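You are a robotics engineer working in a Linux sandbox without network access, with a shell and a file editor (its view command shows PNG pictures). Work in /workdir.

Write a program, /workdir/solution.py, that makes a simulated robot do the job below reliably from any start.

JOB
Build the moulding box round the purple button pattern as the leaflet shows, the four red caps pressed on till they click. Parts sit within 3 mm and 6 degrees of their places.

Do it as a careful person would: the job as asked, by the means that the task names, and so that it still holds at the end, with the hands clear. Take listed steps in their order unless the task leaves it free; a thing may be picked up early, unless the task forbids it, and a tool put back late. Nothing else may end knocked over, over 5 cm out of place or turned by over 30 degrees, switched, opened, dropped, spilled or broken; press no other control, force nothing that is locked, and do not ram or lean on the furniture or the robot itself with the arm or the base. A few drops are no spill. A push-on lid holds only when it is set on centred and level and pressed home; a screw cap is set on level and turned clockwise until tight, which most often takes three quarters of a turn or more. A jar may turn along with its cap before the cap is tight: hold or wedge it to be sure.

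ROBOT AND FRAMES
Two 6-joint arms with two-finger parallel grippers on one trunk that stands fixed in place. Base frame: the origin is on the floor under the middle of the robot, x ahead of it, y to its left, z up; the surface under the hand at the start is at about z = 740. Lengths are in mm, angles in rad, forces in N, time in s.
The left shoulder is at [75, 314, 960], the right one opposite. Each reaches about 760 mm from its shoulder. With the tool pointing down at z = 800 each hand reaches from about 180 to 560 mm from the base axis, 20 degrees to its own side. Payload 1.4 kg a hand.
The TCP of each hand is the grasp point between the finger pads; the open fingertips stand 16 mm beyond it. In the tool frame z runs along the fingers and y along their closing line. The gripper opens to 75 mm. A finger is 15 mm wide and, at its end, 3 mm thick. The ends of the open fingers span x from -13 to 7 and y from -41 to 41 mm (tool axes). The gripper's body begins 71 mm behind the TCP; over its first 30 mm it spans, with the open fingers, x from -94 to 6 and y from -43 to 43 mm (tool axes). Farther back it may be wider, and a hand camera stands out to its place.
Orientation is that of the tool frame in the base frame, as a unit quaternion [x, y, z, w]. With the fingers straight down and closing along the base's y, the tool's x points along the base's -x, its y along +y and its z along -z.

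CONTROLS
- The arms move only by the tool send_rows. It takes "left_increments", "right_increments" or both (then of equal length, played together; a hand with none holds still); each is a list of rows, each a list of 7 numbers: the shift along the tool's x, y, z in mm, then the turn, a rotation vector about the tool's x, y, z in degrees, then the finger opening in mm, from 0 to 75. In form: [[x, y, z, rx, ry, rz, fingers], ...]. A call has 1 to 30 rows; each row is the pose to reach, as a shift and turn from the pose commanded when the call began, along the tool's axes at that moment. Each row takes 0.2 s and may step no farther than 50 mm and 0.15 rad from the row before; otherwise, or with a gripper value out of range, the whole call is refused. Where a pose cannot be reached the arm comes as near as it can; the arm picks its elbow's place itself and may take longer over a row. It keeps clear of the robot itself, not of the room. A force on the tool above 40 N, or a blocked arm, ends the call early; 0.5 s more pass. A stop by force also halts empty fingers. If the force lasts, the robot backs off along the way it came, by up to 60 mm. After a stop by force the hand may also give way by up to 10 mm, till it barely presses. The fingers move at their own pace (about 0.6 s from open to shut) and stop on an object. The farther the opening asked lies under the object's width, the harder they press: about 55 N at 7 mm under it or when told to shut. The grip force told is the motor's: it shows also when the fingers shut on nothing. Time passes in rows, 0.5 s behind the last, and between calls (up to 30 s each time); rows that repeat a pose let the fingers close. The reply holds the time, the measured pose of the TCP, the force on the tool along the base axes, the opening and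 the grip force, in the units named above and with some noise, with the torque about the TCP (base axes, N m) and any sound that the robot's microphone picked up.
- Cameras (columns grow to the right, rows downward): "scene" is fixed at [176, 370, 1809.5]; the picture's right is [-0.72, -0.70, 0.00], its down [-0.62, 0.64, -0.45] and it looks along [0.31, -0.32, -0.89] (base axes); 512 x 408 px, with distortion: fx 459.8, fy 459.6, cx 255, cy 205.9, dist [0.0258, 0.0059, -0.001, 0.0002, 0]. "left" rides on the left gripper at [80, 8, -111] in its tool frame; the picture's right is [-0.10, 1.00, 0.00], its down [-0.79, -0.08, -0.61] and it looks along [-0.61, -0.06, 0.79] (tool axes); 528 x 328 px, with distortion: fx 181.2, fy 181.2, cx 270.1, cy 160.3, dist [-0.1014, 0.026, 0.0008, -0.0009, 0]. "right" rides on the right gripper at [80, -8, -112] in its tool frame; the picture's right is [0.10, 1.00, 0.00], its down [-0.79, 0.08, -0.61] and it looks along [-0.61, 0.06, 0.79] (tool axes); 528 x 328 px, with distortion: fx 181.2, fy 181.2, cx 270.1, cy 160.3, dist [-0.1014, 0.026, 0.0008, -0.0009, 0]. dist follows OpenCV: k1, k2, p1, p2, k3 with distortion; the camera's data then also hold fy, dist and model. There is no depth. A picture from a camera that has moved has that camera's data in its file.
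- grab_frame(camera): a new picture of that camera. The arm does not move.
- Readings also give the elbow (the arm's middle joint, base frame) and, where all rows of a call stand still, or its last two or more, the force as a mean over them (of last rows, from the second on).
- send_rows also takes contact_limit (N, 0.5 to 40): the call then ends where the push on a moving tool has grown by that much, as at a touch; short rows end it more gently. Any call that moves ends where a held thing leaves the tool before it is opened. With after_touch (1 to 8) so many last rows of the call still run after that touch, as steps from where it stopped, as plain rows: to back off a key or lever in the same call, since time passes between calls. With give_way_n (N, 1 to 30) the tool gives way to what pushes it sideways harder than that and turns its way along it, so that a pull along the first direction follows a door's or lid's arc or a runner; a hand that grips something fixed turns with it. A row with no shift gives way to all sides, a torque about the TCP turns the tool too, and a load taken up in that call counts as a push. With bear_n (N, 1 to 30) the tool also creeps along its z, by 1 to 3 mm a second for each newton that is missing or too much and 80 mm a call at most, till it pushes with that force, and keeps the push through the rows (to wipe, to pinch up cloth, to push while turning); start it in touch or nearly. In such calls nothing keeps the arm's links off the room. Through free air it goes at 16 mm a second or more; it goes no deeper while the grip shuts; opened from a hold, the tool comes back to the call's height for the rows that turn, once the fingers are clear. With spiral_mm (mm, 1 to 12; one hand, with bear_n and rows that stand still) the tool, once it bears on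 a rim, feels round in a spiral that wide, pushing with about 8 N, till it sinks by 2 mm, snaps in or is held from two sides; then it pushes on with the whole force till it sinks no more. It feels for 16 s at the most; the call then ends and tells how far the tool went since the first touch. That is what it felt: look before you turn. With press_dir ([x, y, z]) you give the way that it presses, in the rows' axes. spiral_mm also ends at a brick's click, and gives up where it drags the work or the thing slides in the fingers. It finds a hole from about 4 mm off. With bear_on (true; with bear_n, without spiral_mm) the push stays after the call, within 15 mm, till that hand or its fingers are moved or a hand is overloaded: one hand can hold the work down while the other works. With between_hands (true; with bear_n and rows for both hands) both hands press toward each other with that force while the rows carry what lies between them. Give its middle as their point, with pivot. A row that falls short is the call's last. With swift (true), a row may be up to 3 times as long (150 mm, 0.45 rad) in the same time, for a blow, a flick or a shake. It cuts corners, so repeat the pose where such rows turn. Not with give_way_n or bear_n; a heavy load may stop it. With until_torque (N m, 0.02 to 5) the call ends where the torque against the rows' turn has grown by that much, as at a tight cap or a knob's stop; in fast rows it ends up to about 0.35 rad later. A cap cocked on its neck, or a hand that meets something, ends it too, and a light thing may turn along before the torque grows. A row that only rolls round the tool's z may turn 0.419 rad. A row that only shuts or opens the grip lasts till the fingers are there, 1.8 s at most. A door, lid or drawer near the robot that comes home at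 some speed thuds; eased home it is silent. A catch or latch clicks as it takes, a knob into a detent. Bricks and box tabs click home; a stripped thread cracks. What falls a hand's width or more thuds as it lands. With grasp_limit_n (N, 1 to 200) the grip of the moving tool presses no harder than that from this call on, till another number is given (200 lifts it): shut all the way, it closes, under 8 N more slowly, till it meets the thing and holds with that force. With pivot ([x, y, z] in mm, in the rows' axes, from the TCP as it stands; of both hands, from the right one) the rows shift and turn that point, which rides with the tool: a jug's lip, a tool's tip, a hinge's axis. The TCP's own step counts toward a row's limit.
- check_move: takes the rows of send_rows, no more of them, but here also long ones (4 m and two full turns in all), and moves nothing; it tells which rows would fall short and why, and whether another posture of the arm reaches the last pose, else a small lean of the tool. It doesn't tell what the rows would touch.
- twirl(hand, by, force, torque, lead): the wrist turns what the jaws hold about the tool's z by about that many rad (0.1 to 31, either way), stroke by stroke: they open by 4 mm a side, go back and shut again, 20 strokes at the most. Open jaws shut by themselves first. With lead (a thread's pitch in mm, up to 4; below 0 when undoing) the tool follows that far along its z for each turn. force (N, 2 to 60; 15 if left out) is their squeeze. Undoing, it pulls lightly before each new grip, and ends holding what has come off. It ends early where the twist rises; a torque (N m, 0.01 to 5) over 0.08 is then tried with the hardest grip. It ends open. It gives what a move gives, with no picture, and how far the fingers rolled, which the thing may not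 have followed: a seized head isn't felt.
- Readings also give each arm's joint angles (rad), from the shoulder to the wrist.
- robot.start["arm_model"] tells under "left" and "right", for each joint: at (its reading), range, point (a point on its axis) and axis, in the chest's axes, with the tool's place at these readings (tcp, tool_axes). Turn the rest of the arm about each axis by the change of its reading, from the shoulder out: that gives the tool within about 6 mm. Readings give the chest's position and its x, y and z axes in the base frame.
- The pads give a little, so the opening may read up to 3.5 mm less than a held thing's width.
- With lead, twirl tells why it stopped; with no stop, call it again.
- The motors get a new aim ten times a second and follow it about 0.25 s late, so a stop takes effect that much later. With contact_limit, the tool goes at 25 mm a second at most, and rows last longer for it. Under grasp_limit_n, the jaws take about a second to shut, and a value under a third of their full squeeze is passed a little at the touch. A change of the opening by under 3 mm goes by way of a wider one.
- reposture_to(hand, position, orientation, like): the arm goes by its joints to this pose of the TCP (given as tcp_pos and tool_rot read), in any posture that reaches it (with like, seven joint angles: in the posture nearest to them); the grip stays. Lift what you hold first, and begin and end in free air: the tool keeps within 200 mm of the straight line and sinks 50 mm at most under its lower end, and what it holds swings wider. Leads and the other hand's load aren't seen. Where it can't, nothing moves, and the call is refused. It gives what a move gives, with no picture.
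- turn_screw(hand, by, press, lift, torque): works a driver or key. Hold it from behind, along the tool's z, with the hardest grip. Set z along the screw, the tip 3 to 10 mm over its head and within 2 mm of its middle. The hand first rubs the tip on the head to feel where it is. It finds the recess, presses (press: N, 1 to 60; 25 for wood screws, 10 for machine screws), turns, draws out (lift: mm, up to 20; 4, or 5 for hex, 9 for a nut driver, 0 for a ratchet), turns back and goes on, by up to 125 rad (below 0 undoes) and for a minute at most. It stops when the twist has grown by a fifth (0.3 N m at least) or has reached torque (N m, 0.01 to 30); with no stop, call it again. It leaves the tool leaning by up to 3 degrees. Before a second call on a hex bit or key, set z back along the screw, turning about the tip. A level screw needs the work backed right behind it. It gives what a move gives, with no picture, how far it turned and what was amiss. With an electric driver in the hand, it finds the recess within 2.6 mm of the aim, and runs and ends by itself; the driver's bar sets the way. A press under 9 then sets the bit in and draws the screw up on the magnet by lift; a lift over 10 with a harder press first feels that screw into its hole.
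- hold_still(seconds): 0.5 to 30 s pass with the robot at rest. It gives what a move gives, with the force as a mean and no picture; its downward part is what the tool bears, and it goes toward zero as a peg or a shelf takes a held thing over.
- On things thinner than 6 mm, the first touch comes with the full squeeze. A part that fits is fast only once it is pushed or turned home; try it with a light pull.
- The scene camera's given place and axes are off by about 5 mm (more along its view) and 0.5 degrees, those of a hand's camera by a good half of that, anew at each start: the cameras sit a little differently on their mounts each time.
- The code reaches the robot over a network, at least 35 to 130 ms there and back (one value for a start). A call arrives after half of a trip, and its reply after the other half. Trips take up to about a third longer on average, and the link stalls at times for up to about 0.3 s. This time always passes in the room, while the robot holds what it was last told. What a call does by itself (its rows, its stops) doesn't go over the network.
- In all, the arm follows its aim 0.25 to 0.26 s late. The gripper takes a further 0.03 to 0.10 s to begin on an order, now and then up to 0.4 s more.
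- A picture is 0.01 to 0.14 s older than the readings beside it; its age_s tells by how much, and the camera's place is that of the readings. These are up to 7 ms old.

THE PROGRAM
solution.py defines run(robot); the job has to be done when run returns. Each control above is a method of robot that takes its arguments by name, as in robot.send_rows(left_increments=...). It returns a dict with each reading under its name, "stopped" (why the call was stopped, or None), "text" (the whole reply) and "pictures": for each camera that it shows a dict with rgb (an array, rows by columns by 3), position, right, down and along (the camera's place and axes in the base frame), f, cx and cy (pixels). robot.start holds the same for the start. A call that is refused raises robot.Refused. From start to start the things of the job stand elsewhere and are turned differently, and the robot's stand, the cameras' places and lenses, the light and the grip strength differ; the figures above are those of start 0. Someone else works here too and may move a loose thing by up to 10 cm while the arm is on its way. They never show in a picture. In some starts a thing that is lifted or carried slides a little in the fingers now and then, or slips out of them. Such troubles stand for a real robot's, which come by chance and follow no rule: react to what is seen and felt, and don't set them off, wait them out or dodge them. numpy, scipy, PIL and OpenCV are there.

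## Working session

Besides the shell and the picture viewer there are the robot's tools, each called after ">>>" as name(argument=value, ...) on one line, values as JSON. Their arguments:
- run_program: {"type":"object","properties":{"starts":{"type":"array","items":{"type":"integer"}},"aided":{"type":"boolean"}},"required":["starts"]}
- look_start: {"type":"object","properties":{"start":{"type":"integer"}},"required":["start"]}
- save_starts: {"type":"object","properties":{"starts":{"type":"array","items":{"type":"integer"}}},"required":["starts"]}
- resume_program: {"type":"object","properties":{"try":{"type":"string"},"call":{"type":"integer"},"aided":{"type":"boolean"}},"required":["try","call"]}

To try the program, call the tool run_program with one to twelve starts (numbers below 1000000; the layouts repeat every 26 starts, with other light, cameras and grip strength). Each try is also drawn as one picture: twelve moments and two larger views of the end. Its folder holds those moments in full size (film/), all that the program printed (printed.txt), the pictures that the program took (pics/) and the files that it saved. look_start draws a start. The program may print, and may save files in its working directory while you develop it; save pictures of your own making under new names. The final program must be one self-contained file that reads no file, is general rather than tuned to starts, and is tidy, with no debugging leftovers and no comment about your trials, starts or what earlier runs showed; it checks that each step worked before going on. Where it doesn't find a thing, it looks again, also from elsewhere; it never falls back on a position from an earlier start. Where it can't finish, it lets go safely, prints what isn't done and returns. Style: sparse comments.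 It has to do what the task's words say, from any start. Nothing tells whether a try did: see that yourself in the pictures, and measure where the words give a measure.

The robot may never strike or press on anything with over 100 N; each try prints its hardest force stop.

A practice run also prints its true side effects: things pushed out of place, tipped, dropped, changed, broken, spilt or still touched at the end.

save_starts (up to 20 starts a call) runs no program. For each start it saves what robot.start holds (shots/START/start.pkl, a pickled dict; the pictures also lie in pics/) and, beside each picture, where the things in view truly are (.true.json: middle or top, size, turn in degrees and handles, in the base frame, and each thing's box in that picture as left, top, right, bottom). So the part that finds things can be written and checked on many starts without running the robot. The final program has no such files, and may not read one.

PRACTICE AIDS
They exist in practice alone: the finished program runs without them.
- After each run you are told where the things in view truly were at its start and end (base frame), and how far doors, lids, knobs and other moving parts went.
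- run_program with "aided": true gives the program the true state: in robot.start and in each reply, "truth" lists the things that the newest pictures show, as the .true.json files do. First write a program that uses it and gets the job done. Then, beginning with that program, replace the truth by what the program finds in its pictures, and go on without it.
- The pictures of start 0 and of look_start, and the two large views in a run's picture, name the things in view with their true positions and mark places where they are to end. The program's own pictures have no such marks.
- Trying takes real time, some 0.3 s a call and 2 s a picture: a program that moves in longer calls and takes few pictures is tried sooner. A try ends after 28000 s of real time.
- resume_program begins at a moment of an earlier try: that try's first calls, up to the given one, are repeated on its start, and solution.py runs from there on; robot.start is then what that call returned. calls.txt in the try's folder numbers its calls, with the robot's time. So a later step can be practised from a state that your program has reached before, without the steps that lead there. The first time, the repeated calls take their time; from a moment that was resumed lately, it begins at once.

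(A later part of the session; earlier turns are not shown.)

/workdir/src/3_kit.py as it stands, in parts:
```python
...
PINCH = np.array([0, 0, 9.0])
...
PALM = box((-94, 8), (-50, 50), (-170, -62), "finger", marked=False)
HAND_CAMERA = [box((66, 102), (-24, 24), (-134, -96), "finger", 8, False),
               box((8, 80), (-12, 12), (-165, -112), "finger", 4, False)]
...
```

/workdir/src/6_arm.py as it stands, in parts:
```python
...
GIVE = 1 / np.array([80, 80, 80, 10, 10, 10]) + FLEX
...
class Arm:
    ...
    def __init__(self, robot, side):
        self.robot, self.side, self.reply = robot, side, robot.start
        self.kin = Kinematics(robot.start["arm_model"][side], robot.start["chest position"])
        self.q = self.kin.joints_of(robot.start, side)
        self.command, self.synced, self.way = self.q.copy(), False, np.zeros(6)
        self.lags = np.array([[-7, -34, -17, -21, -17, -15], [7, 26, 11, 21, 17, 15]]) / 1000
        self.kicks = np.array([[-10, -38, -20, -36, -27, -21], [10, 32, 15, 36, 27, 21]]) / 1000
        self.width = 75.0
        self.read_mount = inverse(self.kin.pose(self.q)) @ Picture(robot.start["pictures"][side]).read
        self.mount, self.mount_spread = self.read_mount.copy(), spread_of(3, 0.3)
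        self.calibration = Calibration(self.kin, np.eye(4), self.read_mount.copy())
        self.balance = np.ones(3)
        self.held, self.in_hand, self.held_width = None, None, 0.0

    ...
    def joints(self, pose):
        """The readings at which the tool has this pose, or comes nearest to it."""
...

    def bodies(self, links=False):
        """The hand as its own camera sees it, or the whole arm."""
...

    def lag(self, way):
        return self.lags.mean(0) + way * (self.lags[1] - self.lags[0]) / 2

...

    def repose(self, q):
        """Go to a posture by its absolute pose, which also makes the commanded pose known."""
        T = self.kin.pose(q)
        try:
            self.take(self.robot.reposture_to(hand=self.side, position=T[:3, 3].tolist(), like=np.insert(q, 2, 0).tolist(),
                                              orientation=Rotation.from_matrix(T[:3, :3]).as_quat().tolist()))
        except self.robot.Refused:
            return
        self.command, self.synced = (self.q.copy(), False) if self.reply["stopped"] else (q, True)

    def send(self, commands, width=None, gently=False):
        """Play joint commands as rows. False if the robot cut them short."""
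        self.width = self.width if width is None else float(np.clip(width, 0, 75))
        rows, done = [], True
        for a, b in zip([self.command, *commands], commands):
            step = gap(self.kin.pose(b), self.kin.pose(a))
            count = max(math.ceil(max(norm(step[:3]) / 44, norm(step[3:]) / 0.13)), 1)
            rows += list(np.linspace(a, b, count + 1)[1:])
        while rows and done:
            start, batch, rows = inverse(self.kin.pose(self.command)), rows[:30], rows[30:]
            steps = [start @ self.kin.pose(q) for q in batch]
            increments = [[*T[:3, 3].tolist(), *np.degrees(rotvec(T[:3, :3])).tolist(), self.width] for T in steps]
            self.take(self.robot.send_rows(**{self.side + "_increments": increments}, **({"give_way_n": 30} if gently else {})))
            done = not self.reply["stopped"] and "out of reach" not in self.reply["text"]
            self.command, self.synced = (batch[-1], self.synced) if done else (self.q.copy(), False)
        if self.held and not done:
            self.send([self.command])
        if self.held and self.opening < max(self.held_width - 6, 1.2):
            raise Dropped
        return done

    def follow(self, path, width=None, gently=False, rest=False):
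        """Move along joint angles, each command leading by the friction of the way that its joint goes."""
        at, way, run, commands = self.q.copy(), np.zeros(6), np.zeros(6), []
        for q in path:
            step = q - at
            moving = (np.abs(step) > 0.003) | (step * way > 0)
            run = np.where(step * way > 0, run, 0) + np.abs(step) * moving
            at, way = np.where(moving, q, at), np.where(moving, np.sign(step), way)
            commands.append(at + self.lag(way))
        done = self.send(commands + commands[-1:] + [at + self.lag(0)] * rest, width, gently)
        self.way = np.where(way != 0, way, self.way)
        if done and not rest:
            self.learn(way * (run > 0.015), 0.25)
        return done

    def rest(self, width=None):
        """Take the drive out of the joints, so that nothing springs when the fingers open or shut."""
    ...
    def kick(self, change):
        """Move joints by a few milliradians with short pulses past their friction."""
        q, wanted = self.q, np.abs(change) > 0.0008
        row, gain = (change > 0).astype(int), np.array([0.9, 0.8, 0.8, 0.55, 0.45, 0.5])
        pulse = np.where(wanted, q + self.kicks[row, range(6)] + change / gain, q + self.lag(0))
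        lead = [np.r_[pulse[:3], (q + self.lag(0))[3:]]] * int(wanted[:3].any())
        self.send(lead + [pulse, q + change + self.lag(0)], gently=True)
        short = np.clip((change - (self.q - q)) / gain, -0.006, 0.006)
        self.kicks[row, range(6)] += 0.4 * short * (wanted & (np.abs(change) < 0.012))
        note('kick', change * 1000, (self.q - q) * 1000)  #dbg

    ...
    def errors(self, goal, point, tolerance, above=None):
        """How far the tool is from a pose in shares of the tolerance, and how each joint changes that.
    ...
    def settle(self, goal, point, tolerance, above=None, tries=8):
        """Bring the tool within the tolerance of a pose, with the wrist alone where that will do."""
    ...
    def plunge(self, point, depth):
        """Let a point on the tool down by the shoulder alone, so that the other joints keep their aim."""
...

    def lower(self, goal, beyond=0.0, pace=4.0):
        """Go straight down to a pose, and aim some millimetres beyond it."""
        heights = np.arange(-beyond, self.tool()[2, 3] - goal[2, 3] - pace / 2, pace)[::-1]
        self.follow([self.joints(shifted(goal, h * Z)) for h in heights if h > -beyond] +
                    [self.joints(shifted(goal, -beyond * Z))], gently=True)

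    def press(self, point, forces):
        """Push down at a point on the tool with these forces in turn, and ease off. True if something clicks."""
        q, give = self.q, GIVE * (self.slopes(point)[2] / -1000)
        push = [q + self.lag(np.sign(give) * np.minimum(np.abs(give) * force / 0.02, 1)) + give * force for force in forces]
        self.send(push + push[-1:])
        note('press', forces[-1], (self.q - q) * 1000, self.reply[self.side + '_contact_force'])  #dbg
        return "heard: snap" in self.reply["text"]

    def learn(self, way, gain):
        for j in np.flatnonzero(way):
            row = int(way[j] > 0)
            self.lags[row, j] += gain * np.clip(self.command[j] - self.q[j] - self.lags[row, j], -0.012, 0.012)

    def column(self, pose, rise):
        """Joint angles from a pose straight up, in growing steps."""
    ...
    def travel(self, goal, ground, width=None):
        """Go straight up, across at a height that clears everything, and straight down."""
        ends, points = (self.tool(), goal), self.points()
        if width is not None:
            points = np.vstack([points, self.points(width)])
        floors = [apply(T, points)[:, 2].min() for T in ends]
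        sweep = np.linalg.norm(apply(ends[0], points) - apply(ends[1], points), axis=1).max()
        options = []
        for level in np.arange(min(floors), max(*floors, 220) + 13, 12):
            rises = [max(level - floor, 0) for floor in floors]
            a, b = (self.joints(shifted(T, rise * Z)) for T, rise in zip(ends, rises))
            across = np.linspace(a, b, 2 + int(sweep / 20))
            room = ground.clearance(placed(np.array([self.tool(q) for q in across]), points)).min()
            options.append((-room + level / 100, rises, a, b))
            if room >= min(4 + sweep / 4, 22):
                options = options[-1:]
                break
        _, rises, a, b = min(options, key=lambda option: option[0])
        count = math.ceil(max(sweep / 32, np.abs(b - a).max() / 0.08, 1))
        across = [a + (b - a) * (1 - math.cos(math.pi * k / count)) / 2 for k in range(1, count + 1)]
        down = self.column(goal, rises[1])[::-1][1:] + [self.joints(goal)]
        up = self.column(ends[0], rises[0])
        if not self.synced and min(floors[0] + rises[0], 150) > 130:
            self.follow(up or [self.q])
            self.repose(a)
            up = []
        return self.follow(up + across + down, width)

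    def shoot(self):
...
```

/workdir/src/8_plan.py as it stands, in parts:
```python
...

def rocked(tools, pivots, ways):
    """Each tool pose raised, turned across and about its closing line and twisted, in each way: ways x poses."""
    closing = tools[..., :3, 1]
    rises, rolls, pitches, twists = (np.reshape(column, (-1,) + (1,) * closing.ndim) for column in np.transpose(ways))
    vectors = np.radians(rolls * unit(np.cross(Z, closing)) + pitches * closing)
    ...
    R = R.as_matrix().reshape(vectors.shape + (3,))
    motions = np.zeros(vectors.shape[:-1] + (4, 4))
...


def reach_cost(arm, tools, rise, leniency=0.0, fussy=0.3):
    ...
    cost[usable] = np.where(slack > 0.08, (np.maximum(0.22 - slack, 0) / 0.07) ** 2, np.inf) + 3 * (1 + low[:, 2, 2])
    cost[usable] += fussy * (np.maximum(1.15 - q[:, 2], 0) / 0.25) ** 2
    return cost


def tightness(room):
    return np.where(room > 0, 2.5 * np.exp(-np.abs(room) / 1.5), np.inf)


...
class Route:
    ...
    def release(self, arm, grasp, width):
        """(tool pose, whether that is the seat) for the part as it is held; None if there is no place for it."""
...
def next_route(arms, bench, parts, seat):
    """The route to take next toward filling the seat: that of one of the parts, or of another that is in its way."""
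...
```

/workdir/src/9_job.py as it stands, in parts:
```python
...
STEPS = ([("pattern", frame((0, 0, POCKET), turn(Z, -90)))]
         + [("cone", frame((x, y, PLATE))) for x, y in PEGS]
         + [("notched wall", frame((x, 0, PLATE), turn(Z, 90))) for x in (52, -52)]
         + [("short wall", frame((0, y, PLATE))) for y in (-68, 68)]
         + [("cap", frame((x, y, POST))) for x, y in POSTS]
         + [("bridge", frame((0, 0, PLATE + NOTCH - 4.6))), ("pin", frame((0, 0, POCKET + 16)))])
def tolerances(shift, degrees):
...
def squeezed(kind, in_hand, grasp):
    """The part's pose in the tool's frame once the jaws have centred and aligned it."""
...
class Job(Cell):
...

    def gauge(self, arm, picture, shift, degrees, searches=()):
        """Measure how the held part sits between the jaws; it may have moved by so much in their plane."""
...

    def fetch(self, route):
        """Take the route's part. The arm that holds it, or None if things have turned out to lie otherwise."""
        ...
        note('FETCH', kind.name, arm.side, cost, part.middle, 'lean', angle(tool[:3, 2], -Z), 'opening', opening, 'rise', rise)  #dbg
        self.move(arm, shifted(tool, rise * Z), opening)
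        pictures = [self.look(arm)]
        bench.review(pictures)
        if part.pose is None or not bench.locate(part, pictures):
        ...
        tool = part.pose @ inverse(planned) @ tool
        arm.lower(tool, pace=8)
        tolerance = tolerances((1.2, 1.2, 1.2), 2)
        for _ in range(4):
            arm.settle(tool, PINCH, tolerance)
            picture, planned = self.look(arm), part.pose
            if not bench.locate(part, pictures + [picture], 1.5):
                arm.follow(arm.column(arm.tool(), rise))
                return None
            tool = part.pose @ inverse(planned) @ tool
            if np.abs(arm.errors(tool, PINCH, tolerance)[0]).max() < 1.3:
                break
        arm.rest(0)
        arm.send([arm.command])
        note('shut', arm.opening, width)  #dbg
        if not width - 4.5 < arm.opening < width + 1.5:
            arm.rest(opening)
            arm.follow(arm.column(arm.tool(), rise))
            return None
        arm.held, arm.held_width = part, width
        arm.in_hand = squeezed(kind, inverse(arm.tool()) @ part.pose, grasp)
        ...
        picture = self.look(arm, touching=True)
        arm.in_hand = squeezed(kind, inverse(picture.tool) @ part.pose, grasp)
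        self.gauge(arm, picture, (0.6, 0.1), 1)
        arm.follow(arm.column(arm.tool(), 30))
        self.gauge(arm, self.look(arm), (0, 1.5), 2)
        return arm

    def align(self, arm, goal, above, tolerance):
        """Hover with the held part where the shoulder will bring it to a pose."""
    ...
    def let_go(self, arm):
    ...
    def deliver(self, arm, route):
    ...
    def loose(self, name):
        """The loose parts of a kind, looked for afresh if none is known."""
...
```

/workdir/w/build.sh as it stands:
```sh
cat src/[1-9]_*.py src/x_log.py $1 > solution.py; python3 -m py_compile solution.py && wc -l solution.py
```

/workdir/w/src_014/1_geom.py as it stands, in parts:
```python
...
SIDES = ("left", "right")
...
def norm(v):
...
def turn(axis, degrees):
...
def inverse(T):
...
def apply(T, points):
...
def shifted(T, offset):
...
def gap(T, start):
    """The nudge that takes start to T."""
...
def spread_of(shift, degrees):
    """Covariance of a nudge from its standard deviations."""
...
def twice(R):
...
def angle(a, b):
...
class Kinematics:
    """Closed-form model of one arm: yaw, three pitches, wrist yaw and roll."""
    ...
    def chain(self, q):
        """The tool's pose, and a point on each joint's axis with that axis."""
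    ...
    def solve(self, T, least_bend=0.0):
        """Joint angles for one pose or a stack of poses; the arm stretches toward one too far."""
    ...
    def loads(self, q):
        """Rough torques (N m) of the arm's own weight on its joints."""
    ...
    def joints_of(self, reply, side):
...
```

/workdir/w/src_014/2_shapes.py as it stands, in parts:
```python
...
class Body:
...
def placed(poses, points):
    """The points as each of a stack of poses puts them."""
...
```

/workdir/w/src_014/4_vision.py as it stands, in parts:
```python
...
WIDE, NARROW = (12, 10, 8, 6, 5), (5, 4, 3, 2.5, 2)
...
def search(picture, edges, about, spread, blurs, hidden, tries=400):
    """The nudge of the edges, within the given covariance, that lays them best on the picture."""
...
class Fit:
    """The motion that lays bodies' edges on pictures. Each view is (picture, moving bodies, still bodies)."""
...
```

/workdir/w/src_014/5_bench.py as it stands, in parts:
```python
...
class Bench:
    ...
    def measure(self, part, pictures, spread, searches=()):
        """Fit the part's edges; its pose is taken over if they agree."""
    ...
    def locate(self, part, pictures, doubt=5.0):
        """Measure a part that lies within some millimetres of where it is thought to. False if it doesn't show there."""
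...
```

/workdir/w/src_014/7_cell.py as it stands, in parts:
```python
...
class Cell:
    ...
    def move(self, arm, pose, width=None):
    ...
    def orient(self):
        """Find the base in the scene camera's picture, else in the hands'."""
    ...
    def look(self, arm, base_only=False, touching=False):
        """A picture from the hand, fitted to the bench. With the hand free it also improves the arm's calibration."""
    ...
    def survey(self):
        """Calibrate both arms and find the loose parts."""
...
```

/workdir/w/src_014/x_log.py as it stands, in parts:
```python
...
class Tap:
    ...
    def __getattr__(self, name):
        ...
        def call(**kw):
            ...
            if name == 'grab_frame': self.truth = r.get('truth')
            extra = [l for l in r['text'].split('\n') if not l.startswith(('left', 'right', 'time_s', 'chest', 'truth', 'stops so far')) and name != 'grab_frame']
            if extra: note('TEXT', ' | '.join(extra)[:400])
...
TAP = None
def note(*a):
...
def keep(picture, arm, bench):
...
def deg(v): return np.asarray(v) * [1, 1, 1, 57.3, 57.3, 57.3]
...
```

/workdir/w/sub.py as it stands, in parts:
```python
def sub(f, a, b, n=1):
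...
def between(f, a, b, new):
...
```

```bash
cd /workdir; cat > w/t.py <<'EOF'
exec(open('/workdir/w/dev.py').read())
import re
P=pickle.load(open('/workdir/runs/016_start11/probe.pkl','rb'))
st=pickle.load(open('/workdir/shots/11/start.pkl','rb'))
K={h:Kinematics(st['arm_model'][h],st['chest position']) for h in SIDES}
for side,y,roll,lean,z,poses,text in P:
    m=re.search(r'\(row (\d+): ([^;]*);.*?short by ([\d.]+)',text)
    if side=='right' and y not in (150,-50): continue
    if not m: print(side,y,roll,lean,z,text[:60]); continue
    k=int(m[1])-5
    if k<0: print(side,y,roll,lean,z,'early',m[2]); continue
    T=poses[k]; T=shifted(T,X*float(m[3])); q=K[side].solve(T); pts=K[side].chain(q)[1]
    H=apply(T,np.vstack([PALM.corners]+[s.corners for s in HAND_CAMERA])); i=H[:,0].argmin()
    print(side[0],y,roll,lean,z,'x',T[0,3].round(),m[2][-12:],'elbow',pts[2].round(),'wrist',pts[3].round(),'knuckle',pts[4].round(),'hand',H[i].round())
EOF
python3 w/t.py | cut -c1-170
```

```text
l -150 0 0 760 x 458.0 this posture elbow [243.  84. 977.] wrist [ 406. -109.  993.] knuckle [ 406. -109.  919.] hand [399. -73. 886.]
l -150 0 0 840 x 485.0 he shoulder) elbow [ 247.   92. 1009.] wrist [ 413.  -92. 1055.] knuckle [413. -92. 981.] hand [426. -73. 966.]
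l -150 100 0 760 x 202.0 robot's body elbow [ 151.   82. 1112.] wrist [ 239. -126. 1000.] knuckle [ 239. -126.  926.] hand [ 108. -192.  886.]
l -150 100 0 840 x 366.0 he shoulder) elbow [ 234.   84. 1019.] wrist [ 388. -108. 1075.] knuckle [ 388. -108. 1001.] hand [ 272. -192.  966.]
l -150 -100 0 760 x 523.0 he shoulder) elbow [251.  91. 978.] wrist [421. -95. 994.] knuckle [421. -95. 921.] hand [ 420. -122.  930.]
l -150 -100 0 840 x 539.0 he shoulder) elbow [ 252.   97. 1011.] wrist [ 422.  -82. 1059.] knuckle [422. -82. 985.] hand [ 436. -122. 1010.]
left -150 0 -20 760 early joint 4 at its end (1 is at the shoulder)
left -150 0 -20 840 early joint 4 at its end (1 is at the shoulder)
l -150 0 25 760 x 235.0 robot's body elbow [ 137.  101. 1140.] wrist [212. -93. 996.] knuckle [ 223. -122.  929.] hand [158. -97. 911.]
l -150 0 25 840 x 216.0 robot's body elbow [ 118.  129. 1170.] wrist [ 194.  -92. 1076.] knuckle [ 204. -122. 1009.] hand [139. -97. 991.]
l -50 0 0 760 x 223.0 robot's body elbow [ 153.  104. 1136.] wrist [ 244.  -89. 1000.] knuckle [244. -89. 926.] hand [157.  21. 886.]
l -50 0 0 840 x 209.0 robot's body elbow [ 135.  129. 1165.] wrist [ 230.  -89. 1080.] knuckle [ 230.  -89. 1006.] hand [143.  21. 966.]
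l -50 100 0 760 x 208.0 robot's body elbow [ 150.  141. 1168.] wrist [ 242.  -23. 1000.] knuckle [242. -23. 926.] hand [ 118. -101.  886.]
l -50 100 0 840 x 199.0 robot's body elbow [ 127.  176. 1195.] wrist [ 233.  -23. 1080.] knuckle [ 233.  -23. 1006.] hand [ 109. -101.  966.]
l -50 -100 0 760 x 407.0 he shoulder) elbow [ 216.  113. 1101.] wrist [ 365.  -64. 1000.] knuckle [365. -64. 926.] hand [302. -32. 930.]
l -50 -100 0 840 x 406.0 he shoulder) elbow [ 205.  127. 1125.] wrist [ 364.  -64. 1080.] knuckle [ 364.  -64. 1006.] hand [ 301.  -32. 1010.]
left -50 0 -20 760 early joint 4 at its end (1 is at the shoulder)
left -50 0 -20 840 early joint 4 at its end (1 is at the shoulder)
l -50 0 25 760 x 235.0 robot's body elbow [ 131.  156. 1184.] wrist [207.   5. 996.] knuckle [220. -23. 929.] hand [148.  60. 834.]
l -50 0 25 840 x 215.0 robot's body elbow [ 103.  202. 1209.] wrist [ 188.    5. 1076.] knuckle [ 200.  -23. 1009.] hand [128.  60. 914.]
l 50 0 0 760 x 219.0 robot's body elbow [ 150.  162. 1181.] wrist [ 246.   15. 1000.] knuckle [246.  15. 926.] hand [143. 110. 886.]
l 50 0 0 840 x 206.0 robot's body elbow [ 119.  202. 1207.] wrist [ 233.   15. 1080.] knuckle [ 233.   15. 1006.] hand [130. 110. 966.]
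l 50 100 0 760 x 214.0 robot's body elbow [ 144.  200. 1200.] wrist [ 244.   82. 1000.] knuckle [244.  82. 926.] hand [133.  -3. 886.]
l 50 100 0 840 x 204.0 robot's body elbow [ 103.  247. 1220.] wrist [ 234.   82. 1080.] knuckle [ 234.   82. 1006.] hand [123.  -3. 966.]
l 50 -100 0 760 x 392.0 he shoulder) elbow [ 206.  165. 1154.] wrist [ 353.   30. 1000.] knuckle [353.  30. 926.] hand [286.  51. 930.]
l 50 -100 0 840 x 391.0 he shoulder) elbow [ 182.  187. 1180.] wrist [ 352.   30. 1080.] knuckle [ 352.   30. 1006.] hand [ 285.   51. 1010.]
l 50 0 -20 760 x 208.0 robot's body elbow [ 177.  114. 1133.] wrist [281. -50. 971.] knuckle [267. -28. 901.] hand [157.  77. 890.]
l 50 0 -20 840 x 204.0 robot's body elbow [ 158.  142. 1165.] wrist [ 277.  -50. 1051.] knuckle [263. -28. 981.] hand [153.  77. 970.]
l 50 0 25 760 x 251.0 robot's body elbow [ 129.  210. 1207.] wrist [214.  99. 996.] knuckle [233.  74. 929.] hand [148. 146. 834.]
l 50 0 25 840 x 213.0 robot's body elbow [  74.  277. 1224.] wrist [ 179.  101. 1076.] knuckle [ 195.   74. 1009.] hand [110. 146. 914.]
l 150 0 0 760 x 209.0 robot's body elbow [ 140.  222. 1208.] wrist [ 244.  123. 1000.] knuckle [244. 123. 926.] hand [119. 201. 886.]
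l 150 0 0 840 x 199.0 robot's body elbow [  88.  271. 1223.] wrist [ 234.  123. 1080.] knuckle [ 234.  123. 1006.] hand [109. 201. 966.]
l 150 100 0 760 x 222.0 robot's body elbow [ 131.  256. 1216.] wrist [ 243.  189. 1000.] knuckle [243. 189. 926.] hand [156.  79. 886.]
l 150 100 0 840 x 209.0 robot's body elbow [  56.  303. 1223.] wrist [ 230.  189. 1080.] knuckle [ 230.  189. 1006.] hand [143.  79. 966.]
l 150 -100 0 760 x 276.0 robot's body elbow [ 140.  221. 1207.] wrist [ 243.  121. 1000.] knuckle [243. 121. 926.] hand [173. 125. 930.]
l 150 -100 0 840 x 221.0 robot's body elbow [  68.  289. 1224.] wrist [ 188.  121. 1080.] knuckle [ 188.  121. 1006.] hand [ 118.  125. 1010.]
l 150 0 -20 760 x 194.0 robot's body elbow [ 183.  177. 1174.] wrist [289.  71. 971.] knuckle [271.  89. 901.] hand [137. 175. 893.]
l 150 0 -20 840 x 199.0 robot's body elbow [ 150.  212. 1202.] wrist [ 294.   72. 1051.] knuckle [276.  89. 981.] hand [142. 175. 973.]
l 150 0 25 760 x 277.0 robot's body elbow [ 126.  255. 1217.] wrist [227. 186. 996.] knuckle [253. 169. 929.] hand [153. 228. 831.]
l 150 0 25 840 x 206.0 robot's body elbow [  15.  348. 1210.] wrist [ 161.  191. 1077.] knuckle [ 182.  169. 1009.] hand [ 82. 228. 911.]
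l 250 0 0 760 x 201.0 robot's body elbow [ 125.  278. 1220.] wrist [ 244.  239. 1000.] knuckle [244. 239. 926.] hand [ 98. 260. 886.]
l 250 0 0 840 x 222.0 robot's body elbow [  66.  298. 1224.] wrist [ 265.  239. 1080.] knuckle [ 265.  239. 1006.] hand [119. 260. 966.]
l 250 100 0 760 x 228.0 robot's body elbow [ 112.  298. 1222.] wrist [ 232.  294. 1000.] knuckle [232. 294. 926.] hand [178. 246. 930.]
l 250 100 0 840 x 213.0 robot's body elbow [   2.  302. 1212.] wrist [ 217.  294. 1080.] knuckle [ 217.  294. 1006.] hand [ 163.  246. 1010.]
l 250 -100 0 760 x 260.0 robot's body elbow [ 128.  266. 1218.] wrist [ 242.  210. 1000.] knuckle [242. 210. 926.] hand [175. 186. 930.]
l 250 -100 0 840 x 222.0 robot's body elbow [  24.  323. 1216.] wrist [ 204.  210. 1080.] knuckle [ 204.  210. 1006.] hand [ 137.  186. 1010.]
l 250 0 -20 760 x 174.0 robot's body elbow [ 188.  254. 1197.] wrist [293. 217. 971.] knuckle [269. 225. 901.] hand [112. 250. 893.]
l 250 0 -20 840 x 186.0 robot's body elbow [ 127.  277. 1219.] wrist [ 305.  217. 1051.] knuckle [281. 225. 981.] hand [124. 250. 973.]
l 250 0 25 760 x 304.0 robot's body elbow [ 128.  287. 1219.] wrist [244. 264. 996.] knuckle [275. 258. 929.] hand [159. 272. 831.]
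l 250 0 25 840 x 250.0 robot's body elbow [ -21.  321. 1203.] wrist [ 190.  266. 1076.] knuckle [ 221.  258. 1009.] hand [105. 272. 911.]
r -50 0 0 760 x 219.0 robot's body elbow [ 150. -162. 1181.] wrist [ 246.  -15. 1000.] knuckle [246. -15. 926.] hand [ 143. -110.  886.]
r -50 0 0 840 x 206.0 robot's body elbow [ 120. -202. 1206.] wrist [ 233.  -15. 1080.] knuckle [ 233.  -15. 1006.] hand [ 130. -110.  966.]
r -50 100 0 760 x 392.0 he shoulder) elbow [ 206. -165. 1154.] wrist [ 353.  -30. 1000.] knuckle [353. -30. 926.] hand [286. -51. 930.]
r -50 100 0 840 x 391.0 he shoulder) elbow [ 182. -187. 1180.] wrist [ 352.  -30. 1080.] knuckle [ 352.  -30. 1006.] hand [ 285.  -51. 1010.]
r -50 -100 0 760 x 214.0 robot's body elbow [ 144. -200. 1200.] wrist [ 244.  -82. 1000.] knuckle [244. -82. 926.] hand [133.   3. 886.]
r -50 -100 0 840 x 204.0 robot's body elbow [ 103. -247. 1220.] wrist [ 234.  -82. 1080.] knuckle [ 234.  -82. 1006.] hand [123.   3. 966.]
r -50 0 -20 760 x 208.0 robot's body elbow [ 177. -114. 1132.] wrist [281.  50. 971.] knuckle [267.  28. 901.] hand [157. -77. 890.]
r -50 0 -20 840 x 204.0 robot's body elbow [ 158. -142. 1165.] wrist [ 277.   50. 1051.] knuckle [263.  28. 981.] hand [153. -77. 970.]
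r -50 0 25 760 x 251.0 robot's body elbow [ 129. -210. 1207.] wrist [214. -99. 996.] knuckle [233. -74. 929.] hand [ 148. -146.  834.]
r -50 0 25 840 x 213.0 robot's body elbow [  74. -277. 1224.] wrist [ 179. -101. 1076.] knuckle [ 195.  -74. 1009.] hand [ 110. -146.  914.]
r 150 0 0 760 x 466.0 he shoulder) elbow [245. -85. 977.] wrist [410. 105. 993.] knuckle [410. 105. 919.] hand [407.  73. 886.]
r 150 0 0 840 x 497.0 he shoulder) elbow [ 250.  -95. 1008.] wrist [ 418.   87. 1054.] knuckle [418.  87. 980.] hand [438.  73. 966.]
r 150 100 0 760 x 519.0 he shoulder) elbow [250. -90. 978.] wrist [419.  97. 995.] knuckle [419.  97. 921.] hand [416. 122. 930.]
r 150 100 0 840 x 538.0 he shoulder) elbow [ 252.  -97. 1011.] wrist [ 422.   82. 1059.] knuckle [422.  82. 985.] hand [ 435.  122. 1010.]
r 150 -100 0 760 x 202.0 robot's body elbow [ 151.  -83. 1112.] wrist [ 239.  126. 1000.] knuckle [239. 126. 926.] hand [108. 192. 886.]
r 150 -100 0 840 x 364.0 he shoulder) elbow [ 233.  -84. 1019.] wrist [ 387.  108. 1075.] knuckle [ 387.  108. 1001.] hand [270. 192. 966.]
right 150 0 -20 760 early joint 4 at its end (1 is at the shoulder)
right 150 0 -20 840 early joint 4 at its end (1 is at the shoulder)
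r 150 0 25 760 x 235.0 robot's body elbow [ 137. -101. 1140.] wrist [212.  93. 996.] knuckle [223. 122. 929.] hand [158.  97. 911.]
r 150 0 25 840 x 216.0 robot's body elbow [ 118. -129. 1170.] wrist [ 194.   93. 1076.] knuckle [ 204.  122. 1009.] hand [139.  97. 991.]
```

```bash
cd /workdir; cat > w/t.py <<'EOF'
import re,glob,numpy as np
np.set_printoptions(precision=1,suppress=True,linewidth=200)
D=[]
for f in glob.glob('/workdir/runs/01[345]_*/trace.txt'):
    for l in open(f):
        if ' kick ' in l:
            v=re.findall(r'\[([^\]]*)\]',l)[1:]
            D.append([np.array(x.split(),float) for x in v])
D=np.array(D); print(D.shape)
for j in range(6):
    c,d=D[:,0,j],D[:,1,j]
    s=''
    for lo,hi in ((-22,-8),(-8,-4),(-4,-2),(-2,-.8),(-.8,.8),(.8,2),(2,4),(4,8),(8,22)):
        m=(c>lo)&(c<=hi)
        if m.sum()>3: s+=f' | {c[m].mean():5.1f}>{d[m].mean():5.1f}±{(d-c)[m].std():3.1f} n{m.sum()}'
    print(j,s)
EOF
python3 w/t.py; grep -E "settle|kick|ALIGN|PLUNGED" runs/014_start2/trace.txt | sed -n 95,140p | cut -c1-130
```

```text
(2376, 2, 6)
0  |  -9.3> -6.2±4.5 n13 |  -6.2> -3.5±3.4 n18 |  -2.9> -2.8±1.7 n30 |  -1.5> -1.4±1.1 n15 |   0.0>  0.0±0.8 n2187 |   1.3>  1.5±2.2 n27 |   2.8>  1.9±1.7 n22 |   5.7>  5.1±2.4 n19 |  14.1>  2.6±5.7 n45
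1  | -11.0> -5.4±9.8 n64 |  -6.1> -3.1±9.6 n49 |  -3.0> -0.4±5.5 n22 |  -1.2> -2.8±7.4 n11 |   0.0> -0.3±2.3 n2088 |   1.4> -1.6±6.4 n16 |   3.0>  4.8±11.8 n21 |   5.7>  5.8±7.3 n51 |  12.8>  3.7±8.5 n54
2  | -13.5> -5.7±10.8 n595 |  -6.5> -6.0±9.5 n195 |  -1.3> -3.9±3.7 n4 |  -0.0>  0.7±5.1 n1086 |   1.4> 10.8±15.1 n9 |   3.1>  8.7±27.6 n14 |   6.6>  9.6±10.3 n125 |  13.3>  7.1±18.1 n345
3  | -13.5> -6.3±10.2 n334 |  -5.6> -5.6±7.0 n301 |  -2.9> -4.1±7.3 n273 |  -1.4> -4.0±6.7 n186 |  -0.0> -0.9±3.2 n310 |   1.4>  2.7±5.0 n250 |   2.9>  5.0±7.9 n271 |   5.8>  6.3±9.1 n250 |  12.2>  8.2±8.1 n201
4  | -12.9>-12.0±6.6 n103 |  -5.6> -4.4±3.4 n149 |  -2.8> -2.8±2.9 n216 |  -1.3> -2.0±3.0 n269 |   0.0> -0.0±0.8 n779 |   1.3>  2.2±3.1 n335 |   2.8>  2.8±3.4 n283 |   5.5>  6.3±5.2 n152 |  12.7> 12.7±5.3 n90
5  | -17.6> -3.0±9.0 n155 |  -5.7> -4.9±4.0 n82 |  -2.9> -3.0±3.0 n166 |  -1.3> -1.4±1.5 n283 |   0.0>  0.1±0.8 n830 |   1.3>  1.8±2.6 n371 |   2.9>  2.9±3.0 n205 |   5.5>  4.3±3.0 n162 |  13.5>  6.8±7.7 n122
[116 204s] kick [ 0.    0.    0.    5.11 -2.07 -0.15] [ 0.18 -0.96  0.56  6.71 -2.96 -0.07]
[116 204s] settle [ 0.33 -0.05 -1.1  -0.21  0.03 -0.  ]
[117 205s] kick [ 0.    0.    0.   -1.26  0.47 -0.1 ] [ 0.45  0.57  0.04 -3.07 -0.9   0.15]
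[117 205s] settle [-0.06  0.48 -1.21 -0.12  0.13  0.02]
[118 206s] kick [ 0.    0.    0.    1.37  2.14 -0.06] [-0.19  0.11 -0.66  3.07  0.97 -0.08]
[118 206s] settle [ 0.26  0.14 -1.28 -0.21  0.05  0.01]
[119 206s] ALIGN [-0.32  0.06 -0.74 -0.17  0.17 -0.01]
[120 208s] PLUNGED read [-0.92 -0.1  -3.06  0.17  0.11 -0.05]
[121 208s] PLUNGED [-0.79 -0.16 -4.1   0.08  0.27 -0.04]
[132 238s] settle [ 2.26 -0.41  1.51 -0.14 -0.62  0.21]
[133 239s] kick [ 0.    0.   -8.85  5.98  3.25  1.7 ] [  0.8   -1.54 -16.42   1.19  -2.25   0.5 ]
[133 239s] settle [-3.87  2.66 -1.09  0.31  0.17  0.21]
[134 240s] kick [0.   0.   8.02 5.04 5.53 1.5 ] [ 2.24 -0.42 11.78  2.27  1.98  0.03]
[134 240s] settle [ 1.29  0.41  0.64 -0.08 -0.53  0.25]
[135 242s] kick [ 0.    0.   -4.06  2.76  5.38  1.89] [  0.39   0.04 -10.92   0.41   4.21   0.01]
[135 242s] settle [-3.28  1.65 -0.96 -0.05  0.13  0.26]
[136 243s] kick [0.   0.   7.15 2.74 1.61 2.17] [-0.86  0.1   4.97  1.95  0.24  0.36]
[136 243s] settle [-0.86  0.48 -0.23 -0.23 -0.23  0.22]
[148 259s] ALIGN [ 1.79  2.23  2.4   0.5  -0.46  0.23]
[148 259s] settle [ 1.79  2.23  2.4   0.49 -0.46  0.23]
[149 261s] kick [  0.     0.   -12.09   7.33  14.78  -3.41] [  1.07  -2.55 -10.94   3.78  13.12  -4.11]
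[149 261s] settle [-0.69  0.76 -0.1  -0.14 -0.02  0.39]
[150 262s] kick [ 0.    0.    0.    3.38  2.65 -2.05] [-0.33  0.33 -0.77  4.26  0.12 -2.41]
[150 262s] settle [ 0.18  0.38 -0.23 -0.22 -0.21  0.52]
[151 263s] kick [ 0.    0.    0.   -0.27  2.33 -1.5 ] [ 0.29 -0.4   0.13 -0.56  1.19 -1.09]
[151 263s] settle [ 0.07  0.25 -0.17 -0.27 -0.16  0.58]
[152 263s] ALIGN [-0.31  0.28  0.03 -0.11 -0.12  0.64]
[153 265s] PLUNGED read [-0.57 -0.05 -1.96  0.14  0.37 -0.59]
[154 265s] PLUNGED [-0.09 -0.11 -1.72 -0.02  0.38 -0.59]
[157 268s] ALIGN [ 0.21  0.39  0.69  0.1  -0.55  0.23]
[158 270s] PLUNGED read [-0.91 -0.57 -1.48 -0.15  0.72 -0.27]
[159 270s] PLUNGED [-0.38 -0.41 -1.64 -0.05  0.75 -0.11]
[162 273s] ALIGN [ 0.82 -0.04  1.37 -0.16 -0.54  0.09]
[162 273s] settle [ 0.82 -0.04  1.37 -0.15 -0.54  0.09]
[163 275s] kick [ 0.    0.   -5.33  0.59  1.6  -5.96] [ -1.05   0.93 -14.75  -0.46   0.18  -6.47]
[163 275s] settle [-2.39  0.78 -2.34 -0.02 -0.13  0.31]
[164 276s] kick [ 0.    0.    9.11  1.04 -0.19 -5.88] [-0.17  0.86 15.47  1.05  0.31 -3.21]
[164 276s] settle [ 1.22 -0.66  1.81 -0.19 -0.57  0.48]
[165 277s] kick [ 0.    0.   -6.63 -0.56 -0.87 -4.94] [ -0.78  -0.72 -15.8   -1.15  -3.9   -5.38]
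[165 277s] settle [-2.09  0.76 -2.52  0.13 -0.17  0.75]
[166 278s] kick [ 0.    0.    9.76 -0.38  0.22 -4.56] [-0.12  0.12 10.92  0.74  0.66 -5.51]
[166 278s] settle [ 0.61 -0.33  0.39 -0.01 -0.48  1.05]
[167 279s] kick [ 0.    0.    0.   -3.11 -0.46 -2.29] [-1.07  0.32 -0.4  -4.38 -0.65 -1.07]
[167 279s] settle [-0.66 -0.33  0.27  0.1  -0.25  1.05]
[168 280s] kick [ 0.    0.    0.    1.13 -2.71 -3.78] [ 0.03 -0.36  0.05  0.16 -4.22 -5.25]
[168 280s] settle [-0.08  0.24  0.07  0.29 -0.35  1.35]
```

```bash
cd /workdir; cat > w/ed.py <<'EOF'
exec(open('/workdir/w/sub.py').read())
sub('6_arm.py','''        self.lags = np.array([[-7, -34, -17, -21, -17, -15], [7, 26, 11, 21, 17, 15]]) / 1000
        self.kicks = np.array([[-10, -38, -20, -36, -27, -21], [10, 32, 15, 36, 27, 21]]) / 1000
        self.width = 75.0
''','''        self.lags = np.array([[-7, -9, -19, -21, -17, -15], [7, 14, 13, 21, 17, 15]]) / 1000
        self.kicks = np.array([[-3, -5, -1, -15, -10, -6], [3, 5, 1, 15, 10, 6]]) / 1000
        self.width, self.snapped, self.barred = 75.0, False, []
''')
between('6_arm.py','    def lag(self, way):','    def repose(','''    def lag(self, way, q=None):
        """How far the command must lead joints that go up (1) or down (-1), or hold still (0)."""
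        load = self.kin.loads(self.q if q is None else q)[1]
        band = self.lags + np.outer([-0.0033, 0.0018], np.eye(6)[1]) * load
        return band.mean(0) + way * (band[1] - band[0]) / 2

    def take(self, reply):
        before, self.reply, self.q = self.q, reply, self.kin.joints_of(reply, self.side)
        self.way = np.clip(self.way + (self.q - before) / 0.003, -1, 1)
        self.snapped |= "heard:" in reply["text"] and "snap" in reply["text"]

''')
sub('6_arm.py','''        if self.held and not done:
            self.send([self.command])
''','''        if not done:
            self.repose(self.q + self.lag(0))
''')
sub('6_arm.py','commands.append(at + self.lag(way))','commands.append(at + self.lag(way, at))')
sub('6_arm.py','[at + self.lag(0)] * rest','[at + self.lag(0, at)] * rest')
sub('6_arm.py','q + self.kicks[row, range(6)] + change / gain','q + self.lag(np.sign(change)) + self.kicks[row, range(6)] + change / gain')
sub('6_arm.py','self.kicks[row, range(6)] += 0.4 * short','self.kicks[row, range(6)] += 0.25 * short')
sub('6_arm.py','''        for j in np.flatnonzero(way):
            row = int(way[j] > 0)
            self.lags[row, j] += gain * np.clip(self.command[j] - self.q[j] - self.lags[row, j], -0.012, 0.012)
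''','''        excess = np.clip(self.command - self.q - self.lag(way), -0.012, 0.012)
        self.lags[(way > 0).astype(int), range(6)] += gain * excess * (way != 0)
''')
sub('6_arm.py','''        up = self.column(ends[0], rises[0])
        if not self.synced and min(floors[0] + rises[0], 150) > 130:
            self.follow(up or [self.q])
            self.repose(a)
            up = []
        return self.follow(up + across + down, width)
''','''        up = self.column(ends[0], rises[0])
        if not self.synced:
            self.follow(up or [self.q])
            self.repose(a + self.lag(0))
            up = []
        return self.follow(up + across + down, width)
''')
sub('6_arm.py','''    def lower(self, goal''','''    def wiggle(self, point, drive, force=0.0):
        """Bear down by the shoulder while the wrist shakes off its friction, so that a chamfer can guide the part."""
        slopes = self.slopes(point)[2]
        base = self.q + self.lag(np.eye(6)[1]) + np.eye(6)[1] * -drive / slopes[1] + GIVE * slopes / -1000 * force
        swing = np.array([0, 0, 0, 44, 35, 27]) / 1000
        signs = [(1, 1, 1), (-1, 1, -1), (-1, -1, 1), (1, -1, -1), (1, 1, -1), (1, -1, 1), (-1, -1, -1), (-1, 1, 1), (0, 0, 0)]
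        self.send([base + swing * np.r_[0, 0, 0, s] for s in signs], gently=True)

    def lower(self, goal''')
sub('6_arm.py','''        return "heard: snap" in self.reply["text"]
''','')
sub('6_arm.py','with these forces in turn, and ease off. True if something clicks.','with these forces in turn.')

sub('8_plan.py','''    cost[usable] += fussy * (np.maximum(1.15 - q[:, 2], 0) / 0.25) ** 2
''','''    cost[usable] += fussy * (np.maximum(1.15 - q[:, 2], 0) / 0.25) ** 2
    ahead = placed(inverse(arm.calibration.stand) @ low, BULK)[..., 0].min(1) - 165
    cost[usable] += np.where(ahead > -65, np.maximum(-ahead, 0) / 6, np.inf)
    for pose, penalty in arm.barred:
        near = np.linalg.norm(placed(low, BULK) - apply(pose, BULK), axis=-1).max(1) < 45
        cost[usable] += np.where(near, penalty, 0)
''')
sub('8_plan.py','''def rocked(''','''BULK = np.array([(0, 0, 0), (-94, 0, -65), (95, 0, -100), (-41, -85, -166), (-41, 85, -166), (-125, 0, -166)], float)


def rocked(''')
between('9_job.py','    def gauge(','    def fetch(','''    def gauge(self, arm, picture):
        """Measure how the held part sits between the jaws, and whether it has slid since it was taken."""
        tool, R = picture.tool, twice(picture.tool[:3, :3])
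        body, still = Body(arm.held.kind.shape, tool @ arm.anchor, True), self.bench.bodies() + picture.robot[:1]
        best = None
        for shift, degrees, searches in ((0.7, 0.6, ()), (4, 6, (NARROW,)), (10, 15, (WIDE, NARROW))):
            spread = spread_of((shift, 0.25, shift), (0.4, degrees, 0.4))
            fit = Fit([(picture, [body], still)], apply(tool, PINCH), R @ spread @ R.T, (3, 2, 2), searches)
            note('gauge', shift, fit.quality, fit.count, deg(fit.nudge), 'sd', deg(np.sqrt(fit.spread.diagonal())))  #dbg
            if fit.quality > 0.55 and (best is None or fit.quality > best.quality - 0.02):
                best, arm.in_hand = fit, inverse(tool) @ fit.motion @ body.pose
                slid = norm(fit.nudge[:3]) > 2 or norm(fit.nudge[3:]) > 0.03
                if searches and slid:
                    note('SLID')  #dbg
                    arm.anchor = arm.in_hand
                if fit.quality > 0.75 and (searches or not slid):
                    break
        keep(picture, arm, self.bench)  #dbg
        return best is not None

''')
sub('9_job.py','''        self.move(arm, shifted(tool, rise * Z), opening)
        pictures = [self.look(arm)]
''','''        if not self.move(arm, shifted(tool, rise * Z), opening):
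            arm.barred.append((tool, 8))
            return None
        pictures = [self.look(arm)]
''')
sub('9_job.py','''        arm.lower(tool, pace=8)
        tolerance = tolerances((1.2, 1.2, 1.2), 2)
        for _ in range(4):
            arm.settle(tool, PINCH, tolerance)
            picture, planned = self.look(arm), part.pose
            if not bench.locate(part, pictures + [picture], 1.5):
                arm.follow(arm.column(arm.tool(), rise))
                return None
            tool = part.pose @ inverse(planned) @ tool
            if np.abs(arm.errors(tool, PINCH, tolerance)[0]).max() < 1.3:
                break
        arm.rest(0)
        arm.send([arm.command])
        note('shut', arm.opening, width)  #dbg
        if not width - 4.5 < arm.opening < width + 1.5:
            arm.rest(opening)
            arm.follow(arm.column(arm.tool(), rise))
            return None
''','''        tolerance, off = tolerances(1.5, 2.5), np.inf
        for _ in range(3 * arm.lower(tool, pace=8)):
            arm.settle(tool, PINCH, tolerance, tries=6)
            picture, planned = self.look(arm), part.pose
            if not bench.locate(part, pictures + [picture], 1.5):
                arm.follow(arm.column(arm.tool(), rise))
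                return None
            tool = part.pose @ inverse(planned) @ tool
            off = np.abs(arm.errors(tool, PINCH, tolerance)[0]).max()
            if off < 1.3:
                break
        if off < 2.5:
            arm.rest(0)
            arm.send([arm.command])
        note('shut', off, arm.opening, width)  #dbg
        if not width - 4.5 < arm.opening < width + 1.5:
            arm.barred.append((tool, 4))
            arm.rest(opening)
            arm.follow(arm.column(arm.tool(), rise))
            return None
''')
sub('9_job.py','''        arm.in_hand = squeezed(kind, inverse(picture.tool) @ part.pose, grasp)
        self.gauge(arm, picture, (0.6, 0.1), 1)
        arm.follow(arm.column(arm.tool(), 30))
        self.gauge(arm, self.look(arm), (0, 1.5), 2)
''','''        arm.in_hand = arm.anchor = squeezed(kind, inverse(picture.tool) @ part.pose, grasp)
        self.gauge(arm, picture)
        arm.follow(arm.column(arm.tool(), 30))
        self.gauge(arm, self.look(arm))
''')
sub('6_arm.py','self.held, self.in_hand, self.held_width = None, None, 0.0','self.held, self.in_hand, self.anchor, self.held_width = None, None, None, 0.0')
sub('6_arm.py','''        self.follow([self.joints(shifted(goal, h * Z)) for h in heights if h > -beyond] +
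                    [self.joints''','''        return self.follow([self.joints(shifted(goal, h * Z)) for h in heights if h > -beyond] +
                           [self.joints''')
import re
s=open('/workdir/src/9_job.py').read()
s=re.sub(r'(self\.gauge\(arm, (?:picture|self\.look\(arm(?:, True)?\))), \(0, \d\), \d\)',r'\1)',s); open('/workdir/src/9_job.py','w').write(s)
sub('x_log.py',"if not l.startswith(('left', 'right', 'time_s', 'chest', 'truth', 'stops so far'))","if not l.startswith(('left_', 'right_', 'left joints', 'right joints', 'time_s', 'chest', 'truth', 'stops so far'))")
EOF
python3 w/ed.py; cat > w/e5.py <<'EOF'

def which(robot):
    K = pickle.load(open('/workdir/w/keys.pkl', 'rb')); p = robot.start['pictures']['scene']
    return min(K, key=lambda i: norm(np.subtract(K[i], [*p['position'], p['f'], p['cx'] * 10, p['cy'] * 10])))

@logged
def run(robot):
    i = which(robot)
    name = {2: 'cone', 10: 'cone', 11: 'cone', 20: 'cap', 3: 'cap', 5: 'cap', 9: 'pattern', 13: 'pattern', 14: 'short wall', 16: 'short wall', 17: 'notched wall', 21: 'notched wall'}[i]
    job = Job(robot); job.orient(); job.survey(); rng = np.random.default_rng(i)
    for seat in [s for n, s in STEPS if n == name]:
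        arm = None
        for _ in range(6):
            route = next_route(job.arms, job.bench, job.loose(name), seat)
            arm = job.fetch(route)
            if not arm: continue
            tool, final = route.release(arm, inverse(arm.in_hand), arm.held_width)
            if final: break
            job.deliver(arm, route)
        goal = tool @ arm.in_hand; kind = arm.held.kind; arm.snapped = False
        note('GOAL', name, goal[:3, 3], 'lean', angle(tool[:3, 2], -Z), 'ray', apply(tool, arm.in_hand[:3, 3]) - (tool @ arm.mount)[:3, 3], 'q', arm.joints(tool))
        depth = max(kind.entry - (apply(goal, kind.points)[:, 2].min() - seat[2, 3]), 0)
        mouth = shifted(goal, depth * Z)
        tolerance = tolerances((0.35, 0.35, 4.5), (2.5, 2.5, 20) if kind.round else (1.5, 1.5, 0.3))
        job.move(arm, shifted(mouth, 18 * Z) @ inverse(arm.in_hand))
        job.gauge(arm, job.look(arm, True))
        for trial in range(5 if name == 'cap' else 16):
            a = rng.uniform(0, 6.28); off = np.array([math.cos(a), math.sin(a), 0]) * (rng.uniform(0.3, 2.0) if name != 'cap' else 2.4 - 0.6 * trial)
            aim = shifted(mouth, off); c0 = TAP.calls
            arm.lower(shifted(aim, 7 * Z) @ inverse(arm.in_hand))
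            job.align(arm, aim, 7, tolerance)
            foot = arm.in_hand[:3, 3]; c1 = TAP.calls
            e = arm.errors(mouth @ inverse(arm.in_hand), foot, tolerance, 7)[0] * tolerance
            def read(): return deg(gap(arm.tool() @ arm.in_hand, mouth))
            arm.plunge(foot, apply(arm.tool(), foot)[2] - mouth[2, 3] + 4); R = [read()]
            for drive, force in ((6, 0), (2, 3), (2, 6)):
                if R[-1][2] < -3.8 - force / 6: break
                arm.wiggle(foot, drive, force); R.append(read())
            arm.rest()
            p = job.look(arm, True, True); job.gauge(arm, p)
            note('TRIAL', c1 - c0, 'aimed', -deg(e)[[0, 1, 5]], 'first', R[0][:2], 'z', np.array(R)[:, 2], 'seen', deg(gap(p.tool @ arm.in_hand, mouth)), arm.snapped)
            sunk = mouth[2, 3] - (p.tool @ arm.in_hand)[2, 3]
            if name == 'cap' and (sunk > 4 or arm.snapped):
                for force in (8, 12, 16):
                    if not arm.snapped: arm.press(foot, [force - 3, force])
                arm.rest(); break
            arm.follow(arm.column(arm.tool(), 15 + max(sunk, 0)), gently=True)
        part = job.let_go(arm); part.pose = part.seat = seat
        fit = job.bench.measure(part, [job.look(arm, True)], spread_of((1, 1, 3), 3), (NARROW,))
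        note('CHECK', fit.quality, fit.count, deg(fit.nudge))
        if name != 'cap': break
EOF
sh w/build.sh w/e5.py; grep -n "gauge" src/9_job.py
```

```text
1983 solution.py
37:    def gauge(self, arm, picture):
45:            note('gauge', shift, fit.quality, fit.count, deg(fit.nudge), 'sd', deg(np.sqrt(fit.spread.diagonal())))  #dbg
103:        self.gauge(arm, picture)
105:        self.gauge(arm, self.look(arm))
112:            self.gauge(arm, self.look(arm, True))
127:        self.gauge(arm, self.look(arm, True))
135:            self.gauge(arm, picture)
149:        self.gauge(arm, picture)
170:            self.gauge(arm, self.look(arm))
```

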